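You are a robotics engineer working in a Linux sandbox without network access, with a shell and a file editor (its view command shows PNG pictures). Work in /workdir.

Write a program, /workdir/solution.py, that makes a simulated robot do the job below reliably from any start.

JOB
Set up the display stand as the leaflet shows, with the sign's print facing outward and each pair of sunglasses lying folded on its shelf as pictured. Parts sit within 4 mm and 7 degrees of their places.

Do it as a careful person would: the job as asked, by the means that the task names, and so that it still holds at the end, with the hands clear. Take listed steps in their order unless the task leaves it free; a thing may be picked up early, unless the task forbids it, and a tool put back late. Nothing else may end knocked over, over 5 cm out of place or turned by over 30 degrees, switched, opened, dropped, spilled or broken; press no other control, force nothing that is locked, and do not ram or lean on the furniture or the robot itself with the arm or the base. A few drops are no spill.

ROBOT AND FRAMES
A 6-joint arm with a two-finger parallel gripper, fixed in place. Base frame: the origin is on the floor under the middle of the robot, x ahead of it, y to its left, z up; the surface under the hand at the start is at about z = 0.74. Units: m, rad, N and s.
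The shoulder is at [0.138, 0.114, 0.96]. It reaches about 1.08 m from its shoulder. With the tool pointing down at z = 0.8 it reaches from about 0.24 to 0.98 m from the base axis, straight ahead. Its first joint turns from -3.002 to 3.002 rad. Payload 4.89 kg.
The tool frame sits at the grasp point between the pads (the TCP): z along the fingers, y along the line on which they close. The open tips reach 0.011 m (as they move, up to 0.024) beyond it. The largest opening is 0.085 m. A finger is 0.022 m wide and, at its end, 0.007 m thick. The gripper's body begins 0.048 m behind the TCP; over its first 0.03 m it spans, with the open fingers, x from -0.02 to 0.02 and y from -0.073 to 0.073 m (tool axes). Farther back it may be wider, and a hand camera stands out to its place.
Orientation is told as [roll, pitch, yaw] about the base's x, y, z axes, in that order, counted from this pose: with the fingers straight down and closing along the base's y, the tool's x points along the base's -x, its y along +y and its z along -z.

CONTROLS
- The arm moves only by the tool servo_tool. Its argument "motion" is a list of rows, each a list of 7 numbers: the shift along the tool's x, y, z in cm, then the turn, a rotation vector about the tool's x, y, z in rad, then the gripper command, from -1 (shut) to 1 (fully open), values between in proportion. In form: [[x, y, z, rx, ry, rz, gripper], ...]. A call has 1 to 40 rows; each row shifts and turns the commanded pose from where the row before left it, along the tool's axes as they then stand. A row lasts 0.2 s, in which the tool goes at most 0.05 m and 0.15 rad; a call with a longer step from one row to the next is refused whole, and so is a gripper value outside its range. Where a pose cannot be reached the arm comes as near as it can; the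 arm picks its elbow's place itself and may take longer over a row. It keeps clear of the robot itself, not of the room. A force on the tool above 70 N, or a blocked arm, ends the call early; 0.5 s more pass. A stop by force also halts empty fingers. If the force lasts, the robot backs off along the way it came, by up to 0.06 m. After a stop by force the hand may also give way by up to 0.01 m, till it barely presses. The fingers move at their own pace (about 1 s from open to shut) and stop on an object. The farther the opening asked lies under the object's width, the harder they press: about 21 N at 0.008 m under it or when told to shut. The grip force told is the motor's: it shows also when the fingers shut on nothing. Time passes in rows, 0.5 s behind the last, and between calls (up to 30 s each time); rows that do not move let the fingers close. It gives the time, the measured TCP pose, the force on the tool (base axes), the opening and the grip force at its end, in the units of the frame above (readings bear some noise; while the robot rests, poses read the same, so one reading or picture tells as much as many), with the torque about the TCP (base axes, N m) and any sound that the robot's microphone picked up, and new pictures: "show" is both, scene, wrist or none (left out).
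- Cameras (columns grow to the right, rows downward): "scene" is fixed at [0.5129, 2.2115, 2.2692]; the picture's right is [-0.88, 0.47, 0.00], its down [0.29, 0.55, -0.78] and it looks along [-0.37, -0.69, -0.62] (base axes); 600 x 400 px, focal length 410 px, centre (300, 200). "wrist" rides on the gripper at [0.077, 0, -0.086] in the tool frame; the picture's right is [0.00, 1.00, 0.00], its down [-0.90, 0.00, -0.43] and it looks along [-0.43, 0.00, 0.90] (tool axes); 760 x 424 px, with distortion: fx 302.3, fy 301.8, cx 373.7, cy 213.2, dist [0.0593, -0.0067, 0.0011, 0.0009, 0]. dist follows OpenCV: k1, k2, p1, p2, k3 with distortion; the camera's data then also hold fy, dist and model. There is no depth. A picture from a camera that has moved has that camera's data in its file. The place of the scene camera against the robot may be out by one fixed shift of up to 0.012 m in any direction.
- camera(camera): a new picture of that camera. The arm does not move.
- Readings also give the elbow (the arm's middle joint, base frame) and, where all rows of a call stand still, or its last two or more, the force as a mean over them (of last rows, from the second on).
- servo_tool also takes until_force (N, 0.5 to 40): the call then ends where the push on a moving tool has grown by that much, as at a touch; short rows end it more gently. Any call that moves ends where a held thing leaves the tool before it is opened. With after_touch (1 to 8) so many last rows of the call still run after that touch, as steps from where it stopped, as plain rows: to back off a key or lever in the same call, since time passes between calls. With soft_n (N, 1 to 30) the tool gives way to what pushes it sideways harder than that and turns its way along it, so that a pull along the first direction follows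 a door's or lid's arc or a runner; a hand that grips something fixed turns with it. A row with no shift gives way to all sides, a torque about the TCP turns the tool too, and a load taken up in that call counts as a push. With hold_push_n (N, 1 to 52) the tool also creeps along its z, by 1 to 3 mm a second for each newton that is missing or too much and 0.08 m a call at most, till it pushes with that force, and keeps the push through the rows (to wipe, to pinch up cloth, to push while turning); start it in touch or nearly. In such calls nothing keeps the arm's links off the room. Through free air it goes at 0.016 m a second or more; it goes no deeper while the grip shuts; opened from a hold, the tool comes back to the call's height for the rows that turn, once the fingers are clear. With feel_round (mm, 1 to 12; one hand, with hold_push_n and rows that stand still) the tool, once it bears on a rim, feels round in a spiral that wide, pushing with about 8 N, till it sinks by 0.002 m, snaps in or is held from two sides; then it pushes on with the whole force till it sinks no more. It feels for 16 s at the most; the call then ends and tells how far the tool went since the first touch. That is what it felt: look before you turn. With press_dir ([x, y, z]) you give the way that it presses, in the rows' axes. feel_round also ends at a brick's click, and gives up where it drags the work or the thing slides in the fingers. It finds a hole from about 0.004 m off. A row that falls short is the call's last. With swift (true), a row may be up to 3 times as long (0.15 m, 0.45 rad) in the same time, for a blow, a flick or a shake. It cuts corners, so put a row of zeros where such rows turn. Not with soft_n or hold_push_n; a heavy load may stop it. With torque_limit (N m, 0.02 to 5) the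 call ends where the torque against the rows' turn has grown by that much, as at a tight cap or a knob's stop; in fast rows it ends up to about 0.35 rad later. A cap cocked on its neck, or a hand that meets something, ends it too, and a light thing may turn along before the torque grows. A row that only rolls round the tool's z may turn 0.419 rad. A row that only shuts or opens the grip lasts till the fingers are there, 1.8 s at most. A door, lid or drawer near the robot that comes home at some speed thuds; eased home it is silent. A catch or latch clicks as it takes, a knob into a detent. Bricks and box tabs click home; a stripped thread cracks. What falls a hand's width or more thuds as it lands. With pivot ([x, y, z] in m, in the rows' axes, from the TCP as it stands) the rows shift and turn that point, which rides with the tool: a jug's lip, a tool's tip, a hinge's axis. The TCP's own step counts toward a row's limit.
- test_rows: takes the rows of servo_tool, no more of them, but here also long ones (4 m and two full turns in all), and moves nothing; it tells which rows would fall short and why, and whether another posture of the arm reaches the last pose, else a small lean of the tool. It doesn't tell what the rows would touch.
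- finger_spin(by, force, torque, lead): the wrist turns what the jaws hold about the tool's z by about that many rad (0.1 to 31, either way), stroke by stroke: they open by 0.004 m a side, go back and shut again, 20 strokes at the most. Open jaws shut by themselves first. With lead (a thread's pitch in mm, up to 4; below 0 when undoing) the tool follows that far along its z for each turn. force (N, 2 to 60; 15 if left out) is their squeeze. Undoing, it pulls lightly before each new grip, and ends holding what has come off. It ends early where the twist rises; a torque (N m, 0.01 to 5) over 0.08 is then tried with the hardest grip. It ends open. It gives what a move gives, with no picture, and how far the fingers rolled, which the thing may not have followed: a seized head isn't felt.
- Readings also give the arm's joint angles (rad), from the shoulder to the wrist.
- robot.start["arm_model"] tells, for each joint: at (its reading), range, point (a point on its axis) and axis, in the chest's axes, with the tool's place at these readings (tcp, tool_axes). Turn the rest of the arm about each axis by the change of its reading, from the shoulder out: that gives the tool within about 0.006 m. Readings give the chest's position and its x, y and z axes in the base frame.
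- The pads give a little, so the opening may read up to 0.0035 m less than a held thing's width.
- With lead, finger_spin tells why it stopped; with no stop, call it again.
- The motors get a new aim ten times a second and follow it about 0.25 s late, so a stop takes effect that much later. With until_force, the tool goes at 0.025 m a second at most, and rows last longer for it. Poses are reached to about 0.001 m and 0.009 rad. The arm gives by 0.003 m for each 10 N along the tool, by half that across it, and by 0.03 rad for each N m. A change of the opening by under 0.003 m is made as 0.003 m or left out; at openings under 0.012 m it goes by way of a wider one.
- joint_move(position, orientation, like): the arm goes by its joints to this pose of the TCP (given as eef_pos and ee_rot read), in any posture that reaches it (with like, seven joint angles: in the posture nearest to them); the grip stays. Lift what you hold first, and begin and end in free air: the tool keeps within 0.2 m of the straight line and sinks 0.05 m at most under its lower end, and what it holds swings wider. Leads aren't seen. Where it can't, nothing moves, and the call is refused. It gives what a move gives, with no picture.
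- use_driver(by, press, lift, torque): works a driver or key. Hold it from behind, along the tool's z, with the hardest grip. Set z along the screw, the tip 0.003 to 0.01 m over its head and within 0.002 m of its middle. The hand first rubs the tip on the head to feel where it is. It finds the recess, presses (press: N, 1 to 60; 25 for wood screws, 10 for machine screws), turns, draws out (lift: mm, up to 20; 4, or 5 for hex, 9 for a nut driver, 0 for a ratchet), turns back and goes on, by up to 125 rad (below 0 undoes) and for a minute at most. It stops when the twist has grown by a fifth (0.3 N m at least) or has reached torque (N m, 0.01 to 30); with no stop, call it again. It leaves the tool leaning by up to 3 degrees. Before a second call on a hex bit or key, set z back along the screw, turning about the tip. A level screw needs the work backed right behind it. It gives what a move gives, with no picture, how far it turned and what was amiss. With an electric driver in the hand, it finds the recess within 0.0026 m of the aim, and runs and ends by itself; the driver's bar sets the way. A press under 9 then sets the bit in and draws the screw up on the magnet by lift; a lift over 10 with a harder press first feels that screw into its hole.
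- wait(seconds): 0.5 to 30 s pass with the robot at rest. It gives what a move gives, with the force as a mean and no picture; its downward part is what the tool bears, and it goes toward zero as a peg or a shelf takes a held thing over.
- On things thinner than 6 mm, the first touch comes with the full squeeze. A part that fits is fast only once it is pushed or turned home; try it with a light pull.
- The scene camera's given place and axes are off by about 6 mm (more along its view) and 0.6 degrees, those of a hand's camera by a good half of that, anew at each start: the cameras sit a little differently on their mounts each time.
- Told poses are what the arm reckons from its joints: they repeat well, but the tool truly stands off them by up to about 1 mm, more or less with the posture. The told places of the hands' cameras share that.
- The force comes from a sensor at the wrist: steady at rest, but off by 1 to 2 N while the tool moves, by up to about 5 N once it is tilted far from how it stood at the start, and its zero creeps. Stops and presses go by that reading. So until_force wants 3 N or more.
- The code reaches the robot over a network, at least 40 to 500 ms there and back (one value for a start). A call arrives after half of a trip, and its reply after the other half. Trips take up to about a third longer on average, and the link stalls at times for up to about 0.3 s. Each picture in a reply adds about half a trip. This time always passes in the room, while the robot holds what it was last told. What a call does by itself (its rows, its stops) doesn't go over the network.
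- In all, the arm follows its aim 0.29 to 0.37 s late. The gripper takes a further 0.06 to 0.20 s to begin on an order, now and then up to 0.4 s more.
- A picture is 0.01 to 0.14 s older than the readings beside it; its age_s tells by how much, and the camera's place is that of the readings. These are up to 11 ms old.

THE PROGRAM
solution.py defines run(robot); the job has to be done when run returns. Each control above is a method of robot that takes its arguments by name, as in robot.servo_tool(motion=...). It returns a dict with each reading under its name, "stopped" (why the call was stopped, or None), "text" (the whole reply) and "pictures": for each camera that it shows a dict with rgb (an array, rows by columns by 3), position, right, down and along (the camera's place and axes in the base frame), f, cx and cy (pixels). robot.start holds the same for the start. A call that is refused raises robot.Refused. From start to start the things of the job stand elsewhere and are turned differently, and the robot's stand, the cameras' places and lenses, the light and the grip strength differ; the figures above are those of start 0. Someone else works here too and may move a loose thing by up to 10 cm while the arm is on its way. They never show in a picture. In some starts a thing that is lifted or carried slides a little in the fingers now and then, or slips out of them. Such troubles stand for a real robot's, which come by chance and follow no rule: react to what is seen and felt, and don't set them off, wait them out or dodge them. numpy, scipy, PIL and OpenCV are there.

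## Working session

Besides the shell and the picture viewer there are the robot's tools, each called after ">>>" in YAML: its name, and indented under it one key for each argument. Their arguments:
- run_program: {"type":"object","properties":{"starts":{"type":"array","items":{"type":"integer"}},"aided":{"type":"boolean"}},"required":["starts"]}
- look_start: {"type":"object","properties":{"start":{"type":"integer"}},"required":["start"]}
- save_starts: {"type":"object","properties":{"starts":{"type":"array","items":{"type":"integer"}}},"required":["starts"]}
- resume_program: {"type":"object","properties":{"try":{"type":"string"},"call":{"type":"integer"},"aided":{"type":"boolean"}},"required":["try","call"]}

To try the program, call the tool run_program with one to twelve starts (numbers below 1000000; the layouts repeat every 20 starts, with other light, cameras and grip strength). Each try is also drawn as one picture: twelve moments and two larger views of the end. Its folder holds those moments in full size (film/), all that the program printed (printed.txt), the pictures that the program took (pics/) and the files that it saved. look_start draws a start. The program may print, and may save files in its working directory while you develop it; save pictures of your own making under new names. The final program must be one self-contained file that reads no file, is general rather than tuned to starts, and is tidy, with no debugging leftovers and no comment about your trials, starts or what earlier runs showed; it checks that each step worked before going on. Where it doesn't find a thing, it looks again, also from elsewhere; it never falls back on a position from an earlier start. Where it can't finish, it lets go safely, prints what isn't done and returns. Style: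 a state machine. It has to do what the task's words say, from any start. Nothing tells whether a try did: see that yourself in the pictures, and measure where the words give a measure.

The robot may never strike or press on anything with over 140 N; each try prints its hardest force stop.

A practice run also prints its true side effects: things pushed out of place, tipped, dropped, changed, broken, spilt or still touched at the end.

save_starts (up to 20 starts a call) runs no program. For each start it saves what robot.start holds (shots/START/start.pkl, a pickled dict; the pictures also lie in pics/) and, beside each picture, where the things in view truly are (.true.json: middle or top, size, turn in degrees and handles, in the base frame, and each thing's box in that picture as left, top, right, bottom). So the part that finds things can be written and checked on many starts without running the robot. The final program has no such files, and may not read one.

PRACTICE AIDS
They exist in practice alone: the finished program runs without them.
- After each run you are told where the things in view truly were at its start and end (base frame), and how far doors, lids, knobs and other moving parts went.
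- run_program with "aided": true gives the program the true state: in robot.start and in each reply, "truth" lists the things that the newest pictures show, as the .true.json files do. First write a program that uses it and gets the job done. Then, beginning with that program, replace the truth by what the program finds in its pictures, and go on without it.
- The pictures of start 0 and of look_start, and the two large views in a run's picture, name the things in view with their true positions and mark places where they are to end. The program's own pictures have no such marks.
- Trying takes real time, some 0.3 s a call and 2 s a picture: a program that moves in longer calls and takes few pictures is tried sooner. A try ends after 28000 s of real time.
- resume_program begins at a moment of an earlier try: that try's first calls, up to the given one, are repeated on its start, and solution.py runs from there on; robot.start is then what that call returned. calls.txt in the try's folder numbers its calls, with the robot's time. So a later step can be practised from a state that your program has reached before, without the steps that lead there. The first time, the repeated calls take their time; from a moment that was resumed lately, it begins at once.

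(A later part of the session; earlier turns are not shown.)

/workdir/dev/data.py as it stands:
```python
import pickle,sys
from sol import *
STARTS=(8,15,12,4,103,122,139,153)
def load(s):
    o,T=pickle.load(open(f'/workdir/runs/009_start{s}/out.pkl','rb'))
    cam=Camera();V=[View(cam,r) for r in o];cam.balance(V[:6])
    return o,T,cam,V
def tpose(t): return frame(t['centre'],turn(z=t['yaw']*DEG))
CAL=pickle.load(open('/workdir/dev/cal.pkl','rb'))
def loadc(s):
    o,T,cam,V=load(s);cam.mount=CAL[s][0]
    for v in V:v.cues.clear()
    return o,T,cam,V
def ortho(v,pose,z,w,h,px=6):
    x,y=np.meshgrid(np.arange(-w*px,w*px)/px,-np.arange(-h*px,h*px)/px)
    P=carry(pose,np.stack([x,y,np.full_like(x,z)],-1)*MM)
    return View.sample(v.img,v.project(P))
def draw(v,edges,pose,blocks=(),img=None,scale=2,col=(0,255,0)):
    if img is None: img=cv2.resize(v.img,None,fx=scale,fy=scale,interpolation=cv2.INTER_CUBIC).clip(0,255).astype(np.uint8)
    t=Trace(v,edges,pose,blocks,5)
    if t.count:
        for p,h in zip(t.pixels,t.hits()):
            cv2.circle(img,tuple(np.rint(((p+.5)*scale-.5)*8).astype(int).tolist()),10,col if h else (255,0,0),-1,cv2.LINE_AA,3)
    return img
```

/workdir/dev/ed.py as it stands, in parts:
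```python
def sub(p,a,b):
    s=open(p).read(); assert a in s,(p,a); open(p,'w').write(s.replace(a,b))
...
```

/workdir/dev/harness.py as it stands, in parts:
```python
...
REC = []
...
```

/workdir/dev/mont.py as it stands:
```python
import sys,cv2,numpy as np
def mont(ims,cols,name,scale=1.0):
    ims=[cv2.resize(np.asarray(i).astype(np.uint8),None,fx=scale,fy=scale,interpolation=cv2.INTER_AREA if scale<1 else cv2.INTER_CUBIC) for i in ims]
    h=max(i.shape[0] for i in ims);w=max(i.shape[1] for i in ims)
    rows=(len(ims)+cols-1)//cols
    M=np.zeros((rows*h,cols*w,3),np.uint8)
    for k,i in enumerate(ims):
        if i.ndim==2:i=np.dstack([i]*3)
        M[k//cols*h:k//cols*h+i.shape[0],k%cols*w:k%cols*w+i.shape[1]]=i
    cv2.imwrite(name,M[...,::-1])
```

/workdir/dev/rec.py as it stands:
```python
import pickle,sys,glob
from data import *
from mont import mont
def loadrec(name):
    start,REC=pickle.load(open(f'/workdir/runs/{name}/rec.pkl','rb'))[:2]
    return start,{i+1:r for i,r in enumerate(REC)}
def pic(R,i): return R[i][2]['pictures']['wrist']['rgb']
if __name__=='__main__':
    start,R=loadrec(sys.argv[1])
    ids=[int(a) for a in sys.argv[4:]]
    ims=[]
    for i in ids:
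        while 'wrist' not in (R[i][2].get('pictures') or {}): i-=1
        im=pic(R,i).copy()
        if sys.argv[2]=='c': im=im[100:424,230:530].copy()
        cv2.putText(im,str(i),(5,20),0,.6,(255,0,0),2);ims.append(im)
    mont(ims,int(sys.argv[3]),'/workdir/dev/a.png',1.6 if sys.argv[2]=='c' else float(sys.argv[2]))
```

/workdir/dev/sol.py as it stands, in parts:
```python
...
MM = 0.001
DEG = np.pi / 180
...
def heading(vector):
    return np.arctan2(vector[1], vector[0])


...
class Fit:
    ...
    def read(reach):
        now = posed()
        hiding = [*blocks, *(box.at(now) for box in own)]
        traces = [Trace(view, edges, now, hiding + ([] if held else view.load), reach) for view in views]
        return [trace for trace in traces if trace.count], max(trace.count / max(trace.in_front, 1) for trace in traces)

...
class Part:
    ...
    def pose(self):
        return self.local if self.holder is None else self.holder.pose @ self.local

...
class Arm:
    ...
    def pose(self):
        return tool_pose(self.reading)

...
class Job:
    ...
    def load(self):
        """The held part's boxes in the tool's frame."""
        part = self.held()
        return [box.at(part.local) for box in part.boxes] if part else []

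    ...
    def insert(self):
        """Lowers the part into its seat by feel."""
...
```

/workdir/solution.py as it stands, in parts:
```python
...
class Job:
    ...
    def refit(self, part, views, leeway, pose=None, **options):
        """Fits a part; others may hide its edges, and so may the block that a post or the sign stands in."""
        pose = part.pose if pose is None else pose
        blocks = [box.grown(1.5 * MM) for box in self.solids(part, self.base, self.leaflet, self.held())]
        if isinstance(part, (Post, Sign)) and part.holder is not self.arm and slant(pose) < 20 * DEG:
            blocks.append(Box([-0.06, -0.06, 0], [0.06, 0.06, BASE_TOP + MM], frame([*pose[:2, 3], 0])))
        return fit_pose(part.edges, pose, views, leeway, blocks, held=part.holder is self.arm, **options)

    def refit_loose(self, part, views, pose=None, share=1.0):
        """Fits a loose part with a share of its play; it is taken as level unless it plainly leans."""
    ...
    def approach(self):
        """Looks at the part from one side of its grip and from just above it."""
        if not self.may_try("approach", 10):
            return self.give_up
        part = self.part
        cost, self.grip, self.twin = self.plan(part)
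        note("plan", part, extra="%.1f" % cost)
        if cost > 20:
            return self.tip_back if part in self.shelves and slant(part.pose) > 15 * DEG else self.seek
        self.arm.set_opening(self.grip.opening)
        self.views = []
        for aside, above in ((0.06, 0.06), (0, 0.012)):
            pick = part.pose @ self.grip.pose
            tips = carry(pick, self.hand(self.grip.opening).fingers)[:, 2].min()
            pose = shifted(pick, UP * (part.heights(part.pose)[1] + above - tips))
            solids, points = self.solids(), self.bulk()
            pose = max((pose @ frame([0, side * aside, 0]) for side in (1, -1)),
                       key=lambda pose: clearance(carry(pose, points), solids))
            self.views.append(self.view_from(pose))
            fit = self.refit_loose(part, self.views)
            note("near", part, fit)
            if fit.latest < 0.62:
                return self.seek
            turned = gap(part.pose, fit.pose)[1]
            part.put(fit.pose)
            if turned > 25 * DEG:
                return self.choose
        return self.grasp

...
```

```bash
cd /workdir && sed -n 421,900p src/e_job.py; cat dev/harness.py dev/build.sh
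```

```text
        top = self.base.heights(self.base.pose)[1]
        arm.rise(top - part.heights(part.pose)[0] - 0.015, speed=0.012, until_force=4)
        if not self.holding():
            return self.lost
        view = self.look()
        touching = shifted(part.pose, UP * (top - part.heights(part.pose)[0]))
        fit = self.refit(part, [view], (0.5, 0.5, 0.3, 0.5, 1.5, 1), touching,
                         axes=view.tool[:3, :3], about=carry(view.tool, UP * 5 * MM))
        note("touch", part, fit, view.tool)
        part.put(fit.pose if fit.quality > 0.6 else touching, arm)
        self.hold = part.local
        self.refit_stand([view])
        arm.rise(4 * MM, speed=0.02)
        return self.insert

    def insert(self):
        """Lowers the part into its seat by feel."""
        arm, part = self.arm, self.part
        if not self.may_try("insert", 6):
            return self.put_back
        home = self.goal() @ inverse(part.local)
        over = shifted(home, UP * (part.depth + 4 * MM))
        arm.move(shifted(over, UP * max(0.0, arm.aim[2, 3] - over[2, 3])), over, speed=0.025, until_force=6)
        short, felt = np.inf, not part.depth
        for _ in range(6):
            before = short
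            arm.move(shifted(home, -UP * 6 * MM), speed=0.008, until_force=9 if part.depth else 4)
            if not self.holding():
                return self.lost
            short = arm.pose[2, 3] - home[2, 3]
            note("down", part, extra=(np.float64(round(short / MM, 1)), arm.reading["ft_force"], bool(arm.reading["stopped"])))
            if short < 2.5 * MM or before - short < MM and (felt or short < part.depth / 2):
                break
            if before - short < MM:
                felt = True
                arm.send([np.zeros(6)] * 4, hold_push_n=10, feel_round=3, press_dir=(-arm.aim[2, :3]).tolist())
                note("felt", part, extra=(arm.reading.get("the tool went since the first touch"), bool(arm.reading["stopped"])))
                home[:2, 3] = arm.pose[:2, 3]
        if short < max(part.depth / 2, 6 * MM):
            return self.release
        arm.rise(0.025, speed=0.04)
        return self.bring

    def release(self):
        """Lets go, draws back and looks at how the part sits."""
        arm, part = self.arm, self.part
        part.put(part.pose)
        arm.set_opening(self.grip.release)
        arm.rise(0.085)
        view = self.look()
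        self.refit_stand([view])
        goal = self.goal()
        if isinstance(part, Post):
            fit = self.refit(part, [view], (0.3, 0.3, 1, 1.5, 1.5, 2), goal, about=carry(goal, UP * (10 - part.top) * MM))
        else:
            fit = self.refit(part, [view], (2, 2, 1, 1.5, 1.5, 2), goal)
        note("placed", part, fit, goal, old=goal)
        part.put(fit.pose)
        return self.choose if fit.quality > 0.65 and self.seated(part) else self.seek

    # ------------------------------------------------------------ states: mishaps and the end

    def lost(self):
        """The part has left the fingers."""
        note("LOST", self.part, extra=self.arm.reading["text"])
        self.part.put(frame([*self.part.pose[:2, 3], TABLE], self.part.pose[:3, :3]))
        return self.seek

    def put_back(self):
        """Sets the held part down where it was taken."""
        note("PUT BACK", self.part)
        self.set_down()
        return self.seek if self.may_try("put back", 3) else self.give_up

    def set_down(self):
        arm = self.arm
        self.travel(shifted(self.origin, UP * 0.04), speed=0.15)
        if self.holding():
            arm.move(shifted(self.origin, -UP * 3 * MM), speed=0.015, until_force=5)
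        self.part.put(self.part.pose)
        arm.set_opening(self.grip.release)
        arm.rise(0.05)

    def tip_back(self):
        """Rights a shelf that lies on its socket and one edge: the shut fingers roll it back by its raised rim."""
        arm, shelf = self.arm, self.part
        pose = max(shelf.alike(shelf.pose), key=lambda pose: pose[2, 1])
        pivot, hook = carry(pose, np.array([[0, -9, -11], [0, 16, 8]]) * MM)
        way = unit(np.cross(UP, pose[:3, 0]))
        offset = UP * (tip_reach(0) + MM) - way * 11 * MM
        rot = min((turn(z=heading(side * way)) @ FINGERS_DOWN for side in (1, -1)),
                  key=lambda rot: wrist_turn(frame(hook, rot)))
        arc = [frame(pivot + turn(*-pose[:3, 0] * angle) @ (hook - pivot) + offset, rot)
               for angle in np.linspace(0, np.arctan2(pose[2, 1], pose[2, 2]), 6)]
        start = shifted(arc[0], -way * 5 * MM)
        self.travel(shifted(start, UP * 0.04))
        arm.set_opening(0)
        arm.move(start, *arc, speed=0.015, until_force=8)
        note("tipped", shelf, extra=arm.reading["text"])
        return self.seek

    def inspect(self):
        """Looks the finished stand over; whatever is not in its place is taken up again."""
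        self.arm.set_opening(MAX_OPENING)
        views = self.look_round(self.base.pose[:3, 3] + UP * 0.07)
        self.locate_stand(views)
        for part in [self.sign] + self.shelves + self.glasses:
            fit = self.refit(part, views, (2, 2, 1, 1, 1, 2))
            note("final", part, fit, part.seat(), old=min(part.alike(part.seat()), key=lambda s: gap(s, fit.pose)[1]))
            part.put(part.corrected(fit.pose, views), self.base)
            if fit.quality < 0.5 or not self.seated(part, 1.3):
                self.part = part
                part.put(part.pose)
                return self.seek
        return self.park

    def give_up(self):
        if self.held():
            self.set_down()
        print("Not done:", ", ".join(part.name for part in self.parts if part.holder is not self.base))
        return self.park

    def park(self):
        """Lifts the hand clear of everything."""
        self.arm.rise(max(0.0, 1.05 - self.arm.aim[2, 3]))


def run(robot):
    Job(robot).run()
import pickle
LOG = []
REC = []
def note(tag, part, fit=None, ref=None, extra='', old=None):
    line = '%3d %-10s %-8s' % (len(REC), tag, part.name.replace('shelf for the ', 'sh-')[:9])
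    if fit is not None:
        line += ' q%.2f s%.2f' % (fit.quality, fit.shown)
        old = part.pose if old is None else old
        if tag in ('found', 'calibrated') or old is None:
            line += ' at %s yaw %.1f' % (np.round(fit.pose[:3, 3], 4), heading(fit.pose[:, 0]) / DEG)
        else:
            R = np.eye(3) if ref is None else ref[:3, :3]
            line += ' d%s r%s' % (np.round(R.T @ (fit.pose - old)[:3, 3] / MM, 1), np.round(R.T @ rotvec(fit.pose[:3, :3] @ old[:3, :3].T) / DEG, 1))
    if isinstance(extra, str) and '\n' in extra:
        extra = ' | '.join(l for l in extra.split('\n') if l.split(':')[0] not in REC[-1][2] and 'joints allow' not in l)
    LOG.append(line + ' ' + str(extra))

class Tap:
    def __init__(self, robot):
        self.robot, self.start, self.Refused = robot, robot.start, robot.Refused
    def __getattr__(self, name):
        def call(**kw):
            r = getattr(self.robot, name)(**kw)
            REC.append((name, kw, r))
            if r.get('stopped') and 'until_force' not in kw or 'out of reach' in r['text']:
                LOG.append('%3d !! %s %s' % (len(REC), r.get('stopped'), 'REACH' if 'out of reach' in r['text'] else ''))
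            return r
        return call

_run = run
def run(robot):
    np.set_printoptions(suppress=True)
    try:
        _run(Tap(robot))
    finally:
        open('log.txt', 'w').write('\n'.join(LOG) + '\n')
        pickle.dump((robot.start, REC), open('rec.pkl', 'wb'))
#!/bin/sh
# usage: build.sh [extra dev file]
cd /workdir
python3 - "$@" <<'P'
import glob,sys
txt='\n\n'.join(open(f).read().rstrip('\n')+'\n' for f in sorted(glob.glob('src/*.py')))
open('dev/sol.py','w').write(txt)
open('solution.py','w').write(txt+''.join('\n\n'+open(f).read() for f in sys.argv[1:]))
P
```

```bash
cd /workdir && cat dev/replay.py dev/odd.py dev/pics.py && tail -45 runs/014_start10/log.txt && ls runs/014_start10
```

```text
"""replay.py RUN [call:tag ...]  - replays the recorded replies through the run's own solution (or the current with CUR=1), draws fits"""
import sys,os,pickle,importlib.util,numpy as np,cv2
from mont import mont
class Fake:
    class Refused(Exception): pass
    def __init__(s,start,REC): s.start,s.REC,s.i=start,REC,0
    def __getattr__(s,name):
        def call(**kw):
            if s.i>=len(s.REC): raise StopIteration
            n,k,r=s.REC[s.i]
            if n!=name or ('show' in k)!=('show' in kw): print('DIVERGED at',s.i+1);raise StopIteration
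            s.i+=1;return r
        return call
def replay(run,cur=False,upto=10**9):
    path='/workdir/solution.py' if cur else f'/workdir/runs/{run}/solution.py'
    sp=importlib.util.spec_from_file_location('S',path);S=importlib.util.module_from_spec(sp);sp.loader.exec_module(S)
    start,REC=pickle.load(open(f'/workdir/runs/{run}/rec.pkl','rb'))[:2]
    np.set_printoptions(suppress=True)
    fits={};cap=[]
    fp,nt=S.fit_pose,S.note
    def fit_pose(edges,pose,views,leeway,blocks=(),own=(),**kw):
        f=fp(edges,pose,views,leeway,blocks,own,**kw);f.args=(edges,pose,views,leeway,list(blocks)+[b.at(f.pose) for b in own],kw);return f
    def note(tag,part,fit=None,*a,**kw):
        nt(tag,part,fit,*a,**kw)
        if fit is not None and hasattr(fit,'args'): cap.append((len(S.REC),tag.strip(),part,fit))
    S.fit_pose,S.note=fit_pose,note
    job=S.Job(S.Tap(Fake(start,REC[:upto])))
    try: job.run()
    except StopIteration: pass
    S.fit_pose=fp
    return S,job,cap
def overlay(S,edges,pose,v,blocks,scale=2,img=None):
    if img is None: img=cv2.resize(v.img,None,fx=scale,fy=scale,interpolation=cv2.INTER_CUBIC).clip(0,255).astype(np.uint8)
    t=S.Trace(v,edges,pose,blocks,5)
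    if t.count:
        for p,h in zip(t.pixels,t.hits()):
            cv2.circle(img,tuple(np.rint(((p+.5)*scale-.5)*8).astype(int).tolist()),12,(0,255,0) if h else (255,0,0),-1,cv2.LINE_AA,3)
    return img
if __name__=='__main__':
    want=[a.split(':') for a in sys.argv[2:]]
    S,job,cap=replay(sys.argv[1],os.environ.get('CUR'),max([int(w[0]) for w in want]) if want else 10**9)
    if not want: print('\n'.join(S.LOG))
    ims=[];sc=float(os.environ.get('SC',1.25))
    for n,tag in want:
        for c in cap:
            if c[0]==int(n) and c[1]==tag:
                e,p,views,l,b,kw=c[3].args
                im=overlay(S,e,c[3].pose,views[-1],b,sc)
                if os.environ.get("CROP"): x0,x1,y0,y1=(220,540,0,424) if os.environ["CROP"]=="1" else map(int,os.environ["CROP"].split(","));im=im[int(y0*sc):int(y1*sc),int(x0*sc):int(x1*sc)].copy()
                cv2.putText(im,f'{n} {tag} q{c[3].quality:.2f}',(5,20),0,.6,(255,0,0),2);ims.append(im)
    if ims: mont(ims,int(os.environ.get('COLS',2)),'/workdir/dev/a.png')
"""odd.py RUNGLOB.. - prints only the unusual log lines"""
import sys,re,glob
for f in sorted(sum([glob.glob(f'/workdir/runs/{a}*/log.txt') for a in sys.argv[1:]],[])):
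    print('==',f.split('/')[-2]);seen=set()
    for l in open(f):
        l=l.rstrip()
        if not l: continue
        tag=l[4:14].strip();odd=False
        q=re.search(r' q([\d.]+)',l);d=re.search(r' d\[([^\]]*)\] r\[([^\]]*)\]',l)
        if tag in('found','calibrated'):
            odd=float(q[1])<.75 
        elif q:
            odd=float(q[1])<.75
            if d:
                dd=[abs(float(x)) for x in d[1].split()];rr=[abs(float(x)) for x in d[2].split()]
                odd|=max(dd)>2.2 or max(rr)>(7 if tag=='near' else 2.5)
        elif tag=='down': odd=float(re.search(r'\(np.float64\(([-\d.]+)',l)[1])>2.5
        elif tag in('lined','gripped'): odd=False
        elif tag=='plan': odd=float(l.split()[-1])>3
        else: odd=True
        if odd: print(re.sub(r'np.float64|; the commanded pose is now the measured one','',l)[:190])
"""pics.py x0,x1,y0,y1 scale cols RUN:call,call ... """
import sys
from rec import *
x0,x1,y0,y1=map(int,sys.argv[1].split(','));ims=[];sc=float(sys.argv[2])
for a in sys.argv[4:]:
    run,ids=a.split(':');s,R=loadrec(run)
    for i in map(int,ids.split(',')):
        while 'wrist' not in (R[i][2].get('pictures') or {}): i-=1
        im=cv2.resize(pic(R,i)[y0:y1,x0:x1],None,fx=sc,fy=sc,interpolation=cv2.INTER_CUBIC if sc>1 else cv2.INTER_AREA)
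        cv2.putText(im,f'{run[9:]}:{i}',(5,18),0,.55,(255,0,0),2);ims.append(im)
mont(ims,int(sys.argv[3]),'/workdir/dev/a.png')
246 held       teal sung q0.96 s0.77 d[-0.7  2.5 -0.2] r[-4.2 -0.9  1.1] 
246 stand      base     q0.82 s0.18 d[-0.5 -0.3  0.1] r[0.  0.  0.2] 
248 down       teal sung (np.float64(-0.2), [0.5, 0.0, 0.8], True)
251 stand      base     q0.85 s0.25 d[ 0.2 -0.  -0.1] r[ 0.   0.  -0.1] 
251 placed     teal sung q0.98 s1.00 d[ 0.3 -0.8 -0.6] r[0.9 0.1 0.3] 
251 plan       pink sung 0.2
254 near       pink sung q1.00 s0.69 d[-0.9  0.2 -1.3] r[0. 0. 0.] 
256 near       pink sung q0.92 s1.00 d[ 1.  -0.   1.2] r[ 0.  0. -0.] 
258 between    pink sung q0.90 s1.00 d[0.1 0.  0.4] r[ 0.  0. -0.] 
259 gripped    pink sung (0.0413, 25.6, [0.0, 0.5, -0.2])
261 held       pink sung q0.98 s0.75 d[-0.3  0.4  0.1] r[-1.7 -0.4  0.2] 
263 held       pink sung q0.94 s0.75 d[ 0.4  0.4 -0.8] r[-2.8  0.5  0.2] 
263 stand      base     q0.99 s0.17 d[ 0.9 -0.2 -0.4] r[ 0.   0.  -0.2] 
265 down       pink sung (np.float64(-0.1), [0.1, 0.1, 0.3], True)
268 stand      base     q0.88 s0.29 d[-0.2 -0.3 -0.2] r[ 0.   0.  -0.1] 
268 placed     pink sung q1.00 s1.00 d[ 2.6 -0.8  1. ] r[ 0.9  1.3 -0.7] 
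277 stand      base     q0.85 s0.62 d[-0.4  0.4 -0. ] r[0.  0.  0.2] 
277 final      sign     q0.65 s0.57 d[ 0.4 -1.6 -0.6] r[0.3 0.3 2.3] 
277 final      sh-short  q1.00 s0.53 d[-0.3 -0.3  1.4] r[ 0.5 -0.2  0. ] 
277 final      sh-medium q0.98 s0.53 d[-0.5  0.4  3. ] r[-0.3  0.9  0.7] 
277 final      sh-tall p q0.94 s0.45 d[-1.3 -0.6  1.6] r[-0.4 -0.5  0.1] 
277 final      yellow su q1.00 s1.00 d[ 1.7 -0.5 -2.6] r[3.3 0.8 0. ] 
277 final      teal sung q1.00 s1.00 d[ 1.2 -0.6 -3.1] r[2.  0.  0.4] 
277 final      pink sung q1.00 s1.00 d[ 3.9 -0.6 -0.7] r[ 0.8  0.7 -0.8] 
286 stand      base     q0.86 s0.59 d[ 0.3 -0.   0.1] r[0.  0.  0.1] 
286 found      pink sung q0.92 s1.00 at [ 0.4462 -0.2592  0.89  ] yaw -60.1 merit 0.92 slant 0
286 plan       pink sung 0.1
289 near       pink sung q1.00 s0.67 d[ 0.3  0.1 -0.4] r[0.  0.  0.1] 
291 near       pink sung q0.87 s1.00 d[-0.2 -0.1  0.9] r[ 0.  0. -0.] 
293 between    pink sung q0.87 s1.00 d[-0.2  0.1  0.3] r[ 0.   0.  -0.1] 
294 gripped    pink sung (0.0413, 25.3, [0.3, 0.0, -0.2])
296 held       pink sung q0.92 s0.75 d[ 0.2  0.3 -0.3] r[-2.6  0.1  0.3] 
298 held       pink sung q0.98 s0.75 d[ 0.3  0.2 -0.4] r[-2.3  0.3  0.3] 
298 stand      base     q0.85 s0.17 d[-0.1 -0.7  0.2] r[ 0.   0.  -0.4] 
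300 down       pink sung (np.float64(-1.7), [0.2, 0.0, 0.5], True)
303 stand      base     q0.97 s0.29 d[ 0.2  0.1 -0. ] r[0.  0.  0.2] 
303 placed     pink sung q1.00 s1.00 d[ 2.4 -0.5  0.5] r[ 1.3  1.6 -0.8] 
312 stand      base     q0.88 s0.61 d[-0.2  0.5 -0.1] r[ 0.  0. -0.] 
312 final      sign     q0.67 s0.57 d[ 0.5 -2.  -1.5] r[0.6 0.1 3.3] 
312 final      sh-short  q1.00 s0.53 d[-0.3 -0.2  2.3] r[ 0.5 -0.1 -0. ] 
312 final      sh-medium q0.96 s0.53 d[-0.7  0.3  3.5] r[-0.4  1.3  0.8] 
312 final      sh-tall p q0.93 s0.39 d[-1.3 -0.8  2. ] r[-0.5 -0.1  0.1] 
312 final      yellow su q1.00 s1.00 d[ 1.6 -0.6 -3.5] r[4.  0.8 0.1] 
312 final      teal sung q1.00 s1.00 d[ 1.2 -0.5 -3.5] r[2.6 0.1 0.5] 
312 final      pink sung q1.00 s1.00 d[ 3.5 -0.4 -0.9] r[ 1.   0.8 -0.8] 
calls.txt
film
film.png
log.txt
pics
printed.txt
rec.pkl
solution.py
```

```bash
cd /workdir && python3 - <<'E'
import json,glob
f=sorted(glob.glob('shots/0/**/*.true.json',recursive=True))
print(f)
d=json.load(open(f[0]))
print(type(d))
for t in (d if isinstance(d,list) else d.get('things',d)): print(json.dumps(t)[:330])
E
cat dev/rec.py; ls runs | tail -30; df -h /workdir | tail -1; du -sh runs
```

```text
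['shots/0/pics/000_scene.true.json', 'shots/0/pics/000_wrist.true.json']
<class 'dict'>
{"name": "walnut display base", "centre": [0.514, -0.316, 0.754], "size": [0.22, 0.18, 0.028], "yaw": 52.0, "tilt": 0, "foot_top_z": [0.74, 0.768], "box": [90, 155, 133, 179]}
{"name": "short brass post", "centre": [0.736, -0.004, 0.77], "size": [0.012, 0.012, 0.05], "yaw": -136.0, "tilt": 0, "foot_top_z": [0.745, 0.795]}
{"name": "white display shelf", "centre": [0.645, -0.09, 0.756], "size": [0.158, 0.048, 0.022], "yaw": -136.0, "tilt": 0, "foot_top_z": [0.745, 0.767], "box": [82, 181, 106, 198]}
{"name": "yellow sunglasses", "centre": [0.393, -0.578, 0.763], "size": [0.144, 0.041, 0.021], "yaw": -131.0, "tilt": 1, "foot_top_z": [0.752, 0.774], "box": [115, 137, 130, 148]}
{"name": "medium brass post", "centre": [0.793, -0.064, 0.787], "size": [0.012, 0.012, 0.085], "yaw": -136.0, "tilt": 0, "foot_top_z": [0.745, 0.83], "box": [62, 189, 69, 200]}
{"name": "white display shelf", "centre": [0.702, -0.151, 0.756], "size": [0.158, 0.048, 0.022], "yaw": -136.0, "tilt": 0, "foot_top_z": [0.745, 0.767], "box": [70, 178, 95, 196]}
{"name": "teal sunglasses", "centre": [0.332, -0.523, 0.765], "size": [0.143, 0.043, 0.025], "yaw": -131.0, "tilt": 0, "foot_top_z": [0.752, 0.777], "box": [126, 138, 141, 150]}
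{"name": "tall brass post", "centre": [0.85, -0.125, 0.805], "size": [0.012, 0.012, 0.12], "yaw": -136.0, "tilt": 0, "foot_top_z": [0.745, 0.865], "box": [48, 182, 58, 197]}
{"name": "white display shelf", "centre": [0.76, -0.211, 0.756], "size": [0.158, 0.048, 0.022], "yaw": -136.0, "tilt": 0, "foot_top_z": [0.745, 0.767], "box": [59, 176, 84, 192]}
{"name": "pink sunglasses", "centre": [0.269, -0.468, 0.763], "size": [0.144, 0.041, 0.021], "yaw": -131.0, "tilt": 1, "foot_top_z": [0.752, 0.774], "box": [137, 140, 152, 151]}
{"name": "black name sign", "centre": [0.251, -0.615, 0.776], "size": [0.07, 0.005, 0.062], "yaw": 139.0, "tilt": 0, "foot_top_z": [0.745, 0.807], "box": [137, 129, 147, 137]}
{"name": "post tray", "centre": [0.724, -0.13, 0.751], "size": [0.25, 0.27, 0.023], "yaw": -136.0, "tilt": 0, "foot_top_z": [0.74, 0.763], "box": [47, 176, 112, 210]}
import pickle,sys,glob
from data import *
from mont import mont
def loadrec(name):
    start,REC=pickle.load(open(f'/workdir/runs/{name}/rec.pkl','rb'))[:2]
    return start,{i+1:r for i,r in enumerate(REC)}
def pic(R,i): return R[i][2]['pictures']['wrist']['rgb']
if __name__=='__main__':
    start,R=loadrec(sys.argv[1])
    ids=[int(a) for a in sys.argv[4:]]
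    ims=[]
    for i in ids:
        while 'wrist' not in (R[i][2].get('pictures') or {}): i-=1
        im=pic(R,i).copy()
        if sys.argv[2]=='c': im=im[100:424,230:530].copy()
        cv2.putText(im,str(i),(5,20),0,.6,(255,0,0),2);ims.append(im)
    mont(ims,int(sys.argv[3]),'/workdir/dev/a.png',1.6 if sys.argv[2]=='c' else float(sys.argv[2]))
003_start1
004_start1
005_start1
006_start1
007_start1
008_start1
009_start103
009_start12
009_start122
009_start139
009_start15
009_start153
009_start4
009_start8
010_start1
011_start1
011_start8
012_start0
012_start1
012_start2
012_start3
013_start2
013_start3
013_start5
013_start6
013_start7
013_start9
014_start10
014_start2
014_start3
/dev/vda        252G  3.5G   78G   5% /
2.0G	runs
```

```bash
cd /workdir && python3 - <<'E'
import re
s=open('dev/harness.py').read()
s=s.replace('''    if isinstance(extra, str) and''','''        line += truth_error(part, fit.pose)
    if isinstance(extra, str) and''')
s=s.replace('''class Tap:''','''def things():
    t = REC[-1][2].get('truth') if REC else None
    if isinstance(t, dict):
        t = t.get('things', t)
        if isinstance(t, dict):
            t = [x for v in t.values() for x in (v.get('things', []) if isinstance(v, dict) else v)]
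    return t or []

def truth_error(part, pose):
    key = 'shelf' if 'shelf' in part.name else part.name.split()[0]
    c = [t for t in things() if key in t['name'] and 'tray' not in t['name']]
    if not c:
        return ''
    t = min(c, key=lambda t: np.linalg.norm(np.array(t['centre']) - pose[:3, 3]))
    per = 360 / part.twins
    return ' E%s %.0f t%s' % (np.round(pose[:3, :3].T @ (pose[:3, 3] - t['centre']) / MM, 1),
                              (heading(pose[:, 0]) / DEG - t['yaw'] + per / 2) % per - per / 2, t['tilt'])

class Tap:''')
open('dev/harness.py','w').write(s)
E
cat dev/ed.py; python3 - <<'E'
import json
d=json.load(open('/workdir/shots/0/pics/000_scene.true.json'));print(d.keys())
import pickle
r=pickle.load(open('/workdir/runs/009_start8/out.pkl','rb'))
t=r[0][3].get('truth') if isinstance(r[0][3],dict) else None
print(type(r[0][3]), type(t), str(t)[:300])
E
```

```text
def sub(p,a,b):
    s=open(p).read(); assert a in s,(p,a); open(p,'w').write(s.replace(a,b))
def cut(p,a,b,new):
    s=open(p).read(); i=s.index(a); j=s.index(b,i) if b else len(s); open(p,'w').write(s[:i]+new+s[j:])
G,V,M,A,J=['/workdir/src/'+n for n in('a_geometry.py','b_vision.py','c_models.py','d_arm.py','e_job.py')]
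dict_keys(['time_s', 'things'])
<class 'dict'> <class 'list'> [{'name': 'walnut display base', 'centre': [0.425, -0.319, 0.754], 'size': [0.22, 0.18, 0.028], 'yaw': 52.0, 'tilt': 0, 'foot_top_z': [0.74, 0.768]}, {'name': 'short brass post', 'centre': [0.675, -0.014, 0.77], 'size': [0.012, 0.012, 0.05], 'yaw': -140.0, 'tilt': 0, 'foot_top_z': [0.745, 0.795]}, {
```

```bash
cd /workdir && sed -n 14,62p runs/014_start10/log.txt | cut -c1-200; sed -n 74,80p runs/014_start10/calls.txt | cut -c1-300
```

```text
 32 near       short pos q0.94 s0.64 d[-0.2  2.4  3.3] r[ 0.  0. -0.] 
 34 between    short pos q0.92 s0.64 d[0.  0.2 0.3] r[0.  0.  0.4] 
 35 gripped    short pos (0.012, 25.8, [-0.1, 0.2, 0.3])
 36 !! stopped in row 5: the held thing left the tool; the commanded pose is now the measured one 
 36 LOST       short pos 
 46 found      short pos q0.70 s1.00 at [ 0.6586 -0.0144  0.7701] yaw 35.2 merit 0.59 slant 0
 46 plan       short pos 0.2
 49 near       short pos q1.00 s0.50 d[-0.1 -1.4 -3.4] r[ 0.   0.  11.1] 
 51 near       short pos q0.94 s0.64 d[0.1 1.1 2.1] r[ 0.  0. -1.] 
 53 between    short pos q0.91 s0.64 d[-0.   0.   0.3] r[ 0.   0.  -0.3] 
 54 gripped    short pos (0.012, 25.6, [-0.3, -0.1, -0.1])
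 56 held       short pos q1.00 s0.36 d[ 0.2  0.  -0.3] r[-0.   0.9 -0. ] 
 58 held       short pos q1.00 s0.36 d[-1.  -0.   0.2] r[-0.  -0.9 -0. ] 
 58 stand      base     q0.94 s0.48 d[ 0.5  0.  -0.1] r[ 0.  0. -0.] 
 60 touch      short pos q1.00 s0.36 d[ 0.7  0.  -0.8] r[ 0.   0.4 -0. ] 
 60 stand      base     q0.89 s0.48 d[-0.1 -0.3  0. ] r[0. 0. 0.] 
 63 down       short pos (np.float64(-0.2), [-0.4, 0.0, 0.5], True)
 66 stand      base     q0.97 s0.60 d[-0.2  0.3 -0. ] r[ 0.   0.  -0.2] 
 66 placed     short pos q1.00 s0.68 d[-0.1  0.   0.5] r[-0.1 -0.4 -0.2] 
 66 plan       medium po 0.1
 69 near       medium po q1.00 s0.58 d[ 0.7 -2.6 -4. ] r[ 0.   0.  -4.6] 
 71 near       medium po q0.97 s0.71 d[-0.3  2.1  2.9] r[0.  0.  0.8] 
 73 between    medium po q0.91 s0.71 d[-0.   0.2  0.5] r[0.  0.  0.8] 
 74 gripped    medium po (0.012, 25.9, [0.1, 0.1, 0.6])
 76 held       medium po q0.91 s0.46 d[ 0.7  0.1 -0. ] r[-0.3  1.4 -0.1] 
 78 held       medium po q0.16 s0.52 d[ 0.1  0.8 -0.1] r[-0.8 -0.1  0.1] 
 78   wide     medium po q0.14 s0.58 d[ 0.7  1.6 10.2] r[-1.1  0.2  0.1] 
 78 PUT BACK   medium po 
 92 found      medium po q0.89 s1.00 at [ 0.7171 -0.0726  0.7873] yaw 50.8 merit 0.70 slant 0
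 92 plan       medium po 0.1
 95 near       medium po q1.00 s0.58 d[ 0.3 -1.6 -3. ] r[ 0.   0.  -8.9] 
 97 near       medium po q0.97 s0.71 d[-0.2  1.1  1.9] r[0.  0.  2.1] 
 99 between    medium po q0.84 s0.71 d[-0.  -0.   0.1] r[0.  0.  0.3] 
100 gripped    medium po (0.012, 25.6, [-0.6, 0.5, 0.6])
102 held       medium po q0.86 s0.44 d[ 0.2  0.  -0.5] r[-0.3  1.3  0. ] 
104 held       medium po q1.00 s0.46 d[-1.   0.  -0.1] r[ 0.  -0.1  0. ] 
104 stand      base     q1.00 s0.41 d[-0.3  0.2  0.4] r[0.  0.  0.1] 
106 touch      medium po q1.00 s0.46 d[ 1.   0.1 -1.2] r[0.  0.2 0.2] 
106 stand      base     q1.00 s0.40 d[-0.2 -0.1 -0.1] r[0.  0.  0.1] 
109 down       medium po (np.float64(-0.2), [-0.2, 0.3, 0.6], True)
112 stand      base     q1.00 s0.48 d[ 0.4  0.5 -0.1] r[ 0.   0.  -0.1] 
112 placed     medium po q1.00 s0.75 d[-0.1 -0.1 -0.7] r[ 0.  -0.1 -0.7] 
112 plan       tall post 0.2
115 near       tall post q1.00 s0.65 d[ 2.1  0.3 -1.9] r[ 0.   0.  18.2] 
117 near       tall post q0.96 s0.77 d[-0.3  0.1  0.3] r[ 0.  0. -1.] 
119 between    tall post q0.94 s0.77 d[-0.4  0.1  0.9] r[ 0.   0.  -0.6] 
121 gripped    tall post (0.012, 25.7, [-0.2, 0.6, -0.1])
123 held       tall post q1.00 s0.54 d[ 0.4 -0.1  0. ] r[-0.1  1.   0. ] 
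125 held       tall post q1.00 s0.54 d[-0.9 -0.1  0.3] r[ 0.2 -0.1  0. ] 
74 154.2 s servo_tool
75 155.9 s servo_tool
76 156.8 s servo_tool
77 161.3 s servo_tool
78 162.2 s servo_tool
79 166.6 s servo_tool
80 168.2 s servo_tool
```

```bash
cd /workdir && python3 - <<'E'
import sys;sys.path.insert(0,'dev')
from rec import *
s,R=loadrec('014_start10')
np.set_printoptions(precision=4,suppress=True)
for i in (34,35,36,37,74,75,76,77,78,79,80,81,82):
    n,k,r=R[i];print(i,len(k['motion']),r['t'],r['eef_pos'],r['ft_force'],r['torque'],r['grip_width'],r['finger_force'],r['stopped'],[ (a,b) for a,b in r.items() if 'sound' in a or 'hear' in a])
print(R[36][2]['text'])
print(np.array(R[77][1]['motion']).round(2)[:,:6])
E
python3 dev/pics.py 0,760,0,424 0.8 2 014_start10:76,78
```

```text
34 1 72.9 [0.6589, -0.0147, 0.796] [0.2, 0.9, 0.0] [-0.12, 0.03, -0.01] 0.044 0.0 None []
35 1 74.5 [0.6589, -0.0148, 0.796] [-0.1, 0.2, 0.3] [-0.08, 0.03, 0.0] 0.012 25.8 None []
36 5 76.2 [0.6584, -0.0144, 0.83] [0.1, 0.4, -0.8] [-0.05, 0.02, -0.01] 0.0 13.3 stopped in row 5: the held thing left the tool; the commanded pose is now the measured one []
37 5 77.9 [0.6588, -0.0146, 0.8697] [-0.2, 0.0, -0.7] [0.02, -0.02, -0.02] 0.0 14.1 None []
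74 1 154.2 [0.7175, -0.0731, 0.8207] [0.1, 0.1, 0.6] [0.0, 0.02, -0.01] 0.012 25.9 None []
75 5 155.9 [0.717, -0.073, 0.8545] [-0.2, 0.0, -2.0] [-0.01, -0.01, -0.04] 0.012 25.7 None []
76 1 156.8 [0.7171, -0.073, 0.8545] [0.1, -0.1, -1.8] [0.02, 0.03, -0.03] 0.012 25.6 None []
77 18 161.3 [0.4686, -0.3916, 0.8699] [0.7, 1.6, 3.4] [-0.05, -0.07, -0.03] 0.0128 25.3 None []
78 1 162.2 [0.4686, -0.3916, 0.87] [0.4, 1.1, 3.1] [-0.01, -0.09, -0.01] 0.0125 26.1 None []
79 18 166.6 [0.7177, -0.0732, 0.8601] [-0.2, 0.7, -0.8] [0.01, -0.12, 0.0] 0.012 26.2 None []
80 15 168.2 [0.7181, -0.0735, 0.8529] [1.0, 0.1, -2.8] [-0.09, 0.01, 0.12] 0.012 25.9 stopped in row 5: the force on the tool changed by as much as was asked; the commanded pose now lies on the row's line, as far along as the tool got []
81 1 169.9 [0.718, -0.0734, 0.8536] [0.6, 0.4, -0.2] [-0.05, 0.1, 0.0] 0.0344 0.0 None []
82 6 171.8 [0.7177, -0.0731, 0.9044] [-0.2, 0.2, -0.3] [-0.04, -0.02, -0.03] 0.0344 0.0 None []
t: 76.2
eef_pos: [0.6584, -0.0144, 0.83]
ee_rot: [0.001, -0.001, -0.814]
ft_force: [0.1, 0.4, -0.8]
torque: [-0.05, 0.02, -0.01]
grip_width: 0.0
finger_force: 13.3
joint angles: [-0.25, 0.476, 0.0, 1.84, 2.318, 1.571, 0.564]
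elbow: [0.2511, -0.0409, 1.338]
joints allow a turn about the tool's z of: [2.443, -3.491]
chest position: [0.0001, -0.0002, 0.9601]
chest axes: [[1.0, 0.0, 0.0], [0.0, 1.0, 0.0], [0.0, 0.0, 1.0]]
stopped in row 5: the held thing left the tool; the commanded pose is now the measured one
[[ 0.   -0.   -1.45  0.    0.    0.  ]
 [-0.12 -0.8   0.    0.   -0.    0.  ]
 [-0.29 -1.86  0.    0.   -0.    0.01]
 [-0.44 -2.66  0.    0.   -0.    0.01]
 [-0.48 -2.65  0.01  0.   -0.    0.01]
 [-0.52 -2.64  0.01  0.   -0.    0.01]
 [-0.56 -2.64  0.01  0.   -0.    0.01]
 [-0.6  -2.63  0.01  0.   -0.    0.01]
 [-0.64 -2.62  0.01  0.   -0.    0.01]
 [-0.67 -2.61  0.01  0.   -0.    0.01]
 [-0.71 -2.6   0.02  0.   -0.    0.01]
 [-0.75 -2.59  0.02  0.   -0.    0.01]
 [-0.79 -2.58  0.02  0.   -0.    0.01]
 [-0.83 -2.56  0.02  0.   -0.    0.01]
 [-0.86 -2.55  0.03  0.   -0.    0.01]
 [-0.9  -2.54  0.03  0.   -0.    0.01]
 [-0.66 -1.77  0.02  0.   -0.    0.01]
 [-0.29 -0.75  0.01  0.   -0.    0.  ]]
```

View /workdir/dev/a.png

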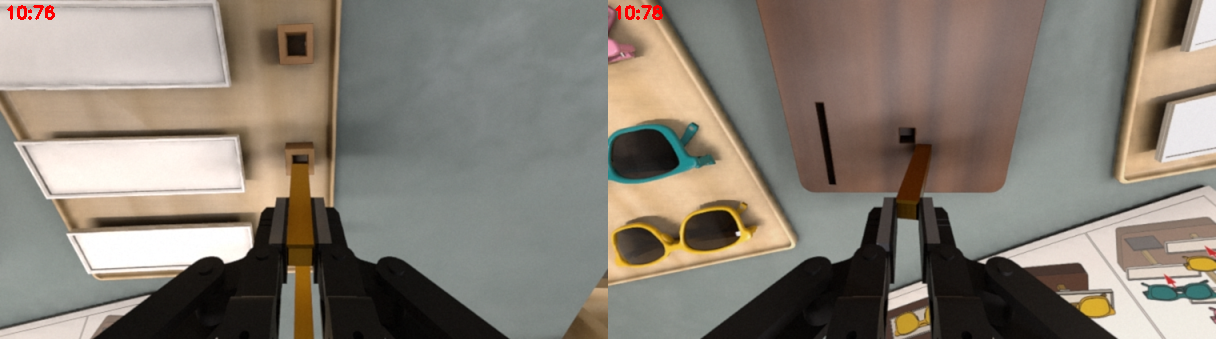

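```bash
cd /workdir && python3 - <<'E'
import sys;sys.path.insert(0,'dev')
from ed import *
sub(J,'''        for aside, above in ((0.06, 0.06), (0, 0.012)):''','''        for aside, above, share in ((0.06, 0.06, (1, 1, 0.2, 0.2, 0.2, 1)), (0, 0.012, 1)):''')
sub(J,'''            fit = self.refit_loose(part, self.views)
''','''            fit = self.refit_loose(part, self.views, share=share)
''')
sub(J,'''            fit = self.refit(part, views, (2, 2, 1, 1, 1, 2))''','''            fit = self.refit(part, views, (2, 2, 0.1, 0.1, 0.1, 2))''')
E
dev/build.sh dev/harness.py && python3 -c "import ast;ast.parse(open('/workdir/solution.py').read())"
```

```text
(no output)
```

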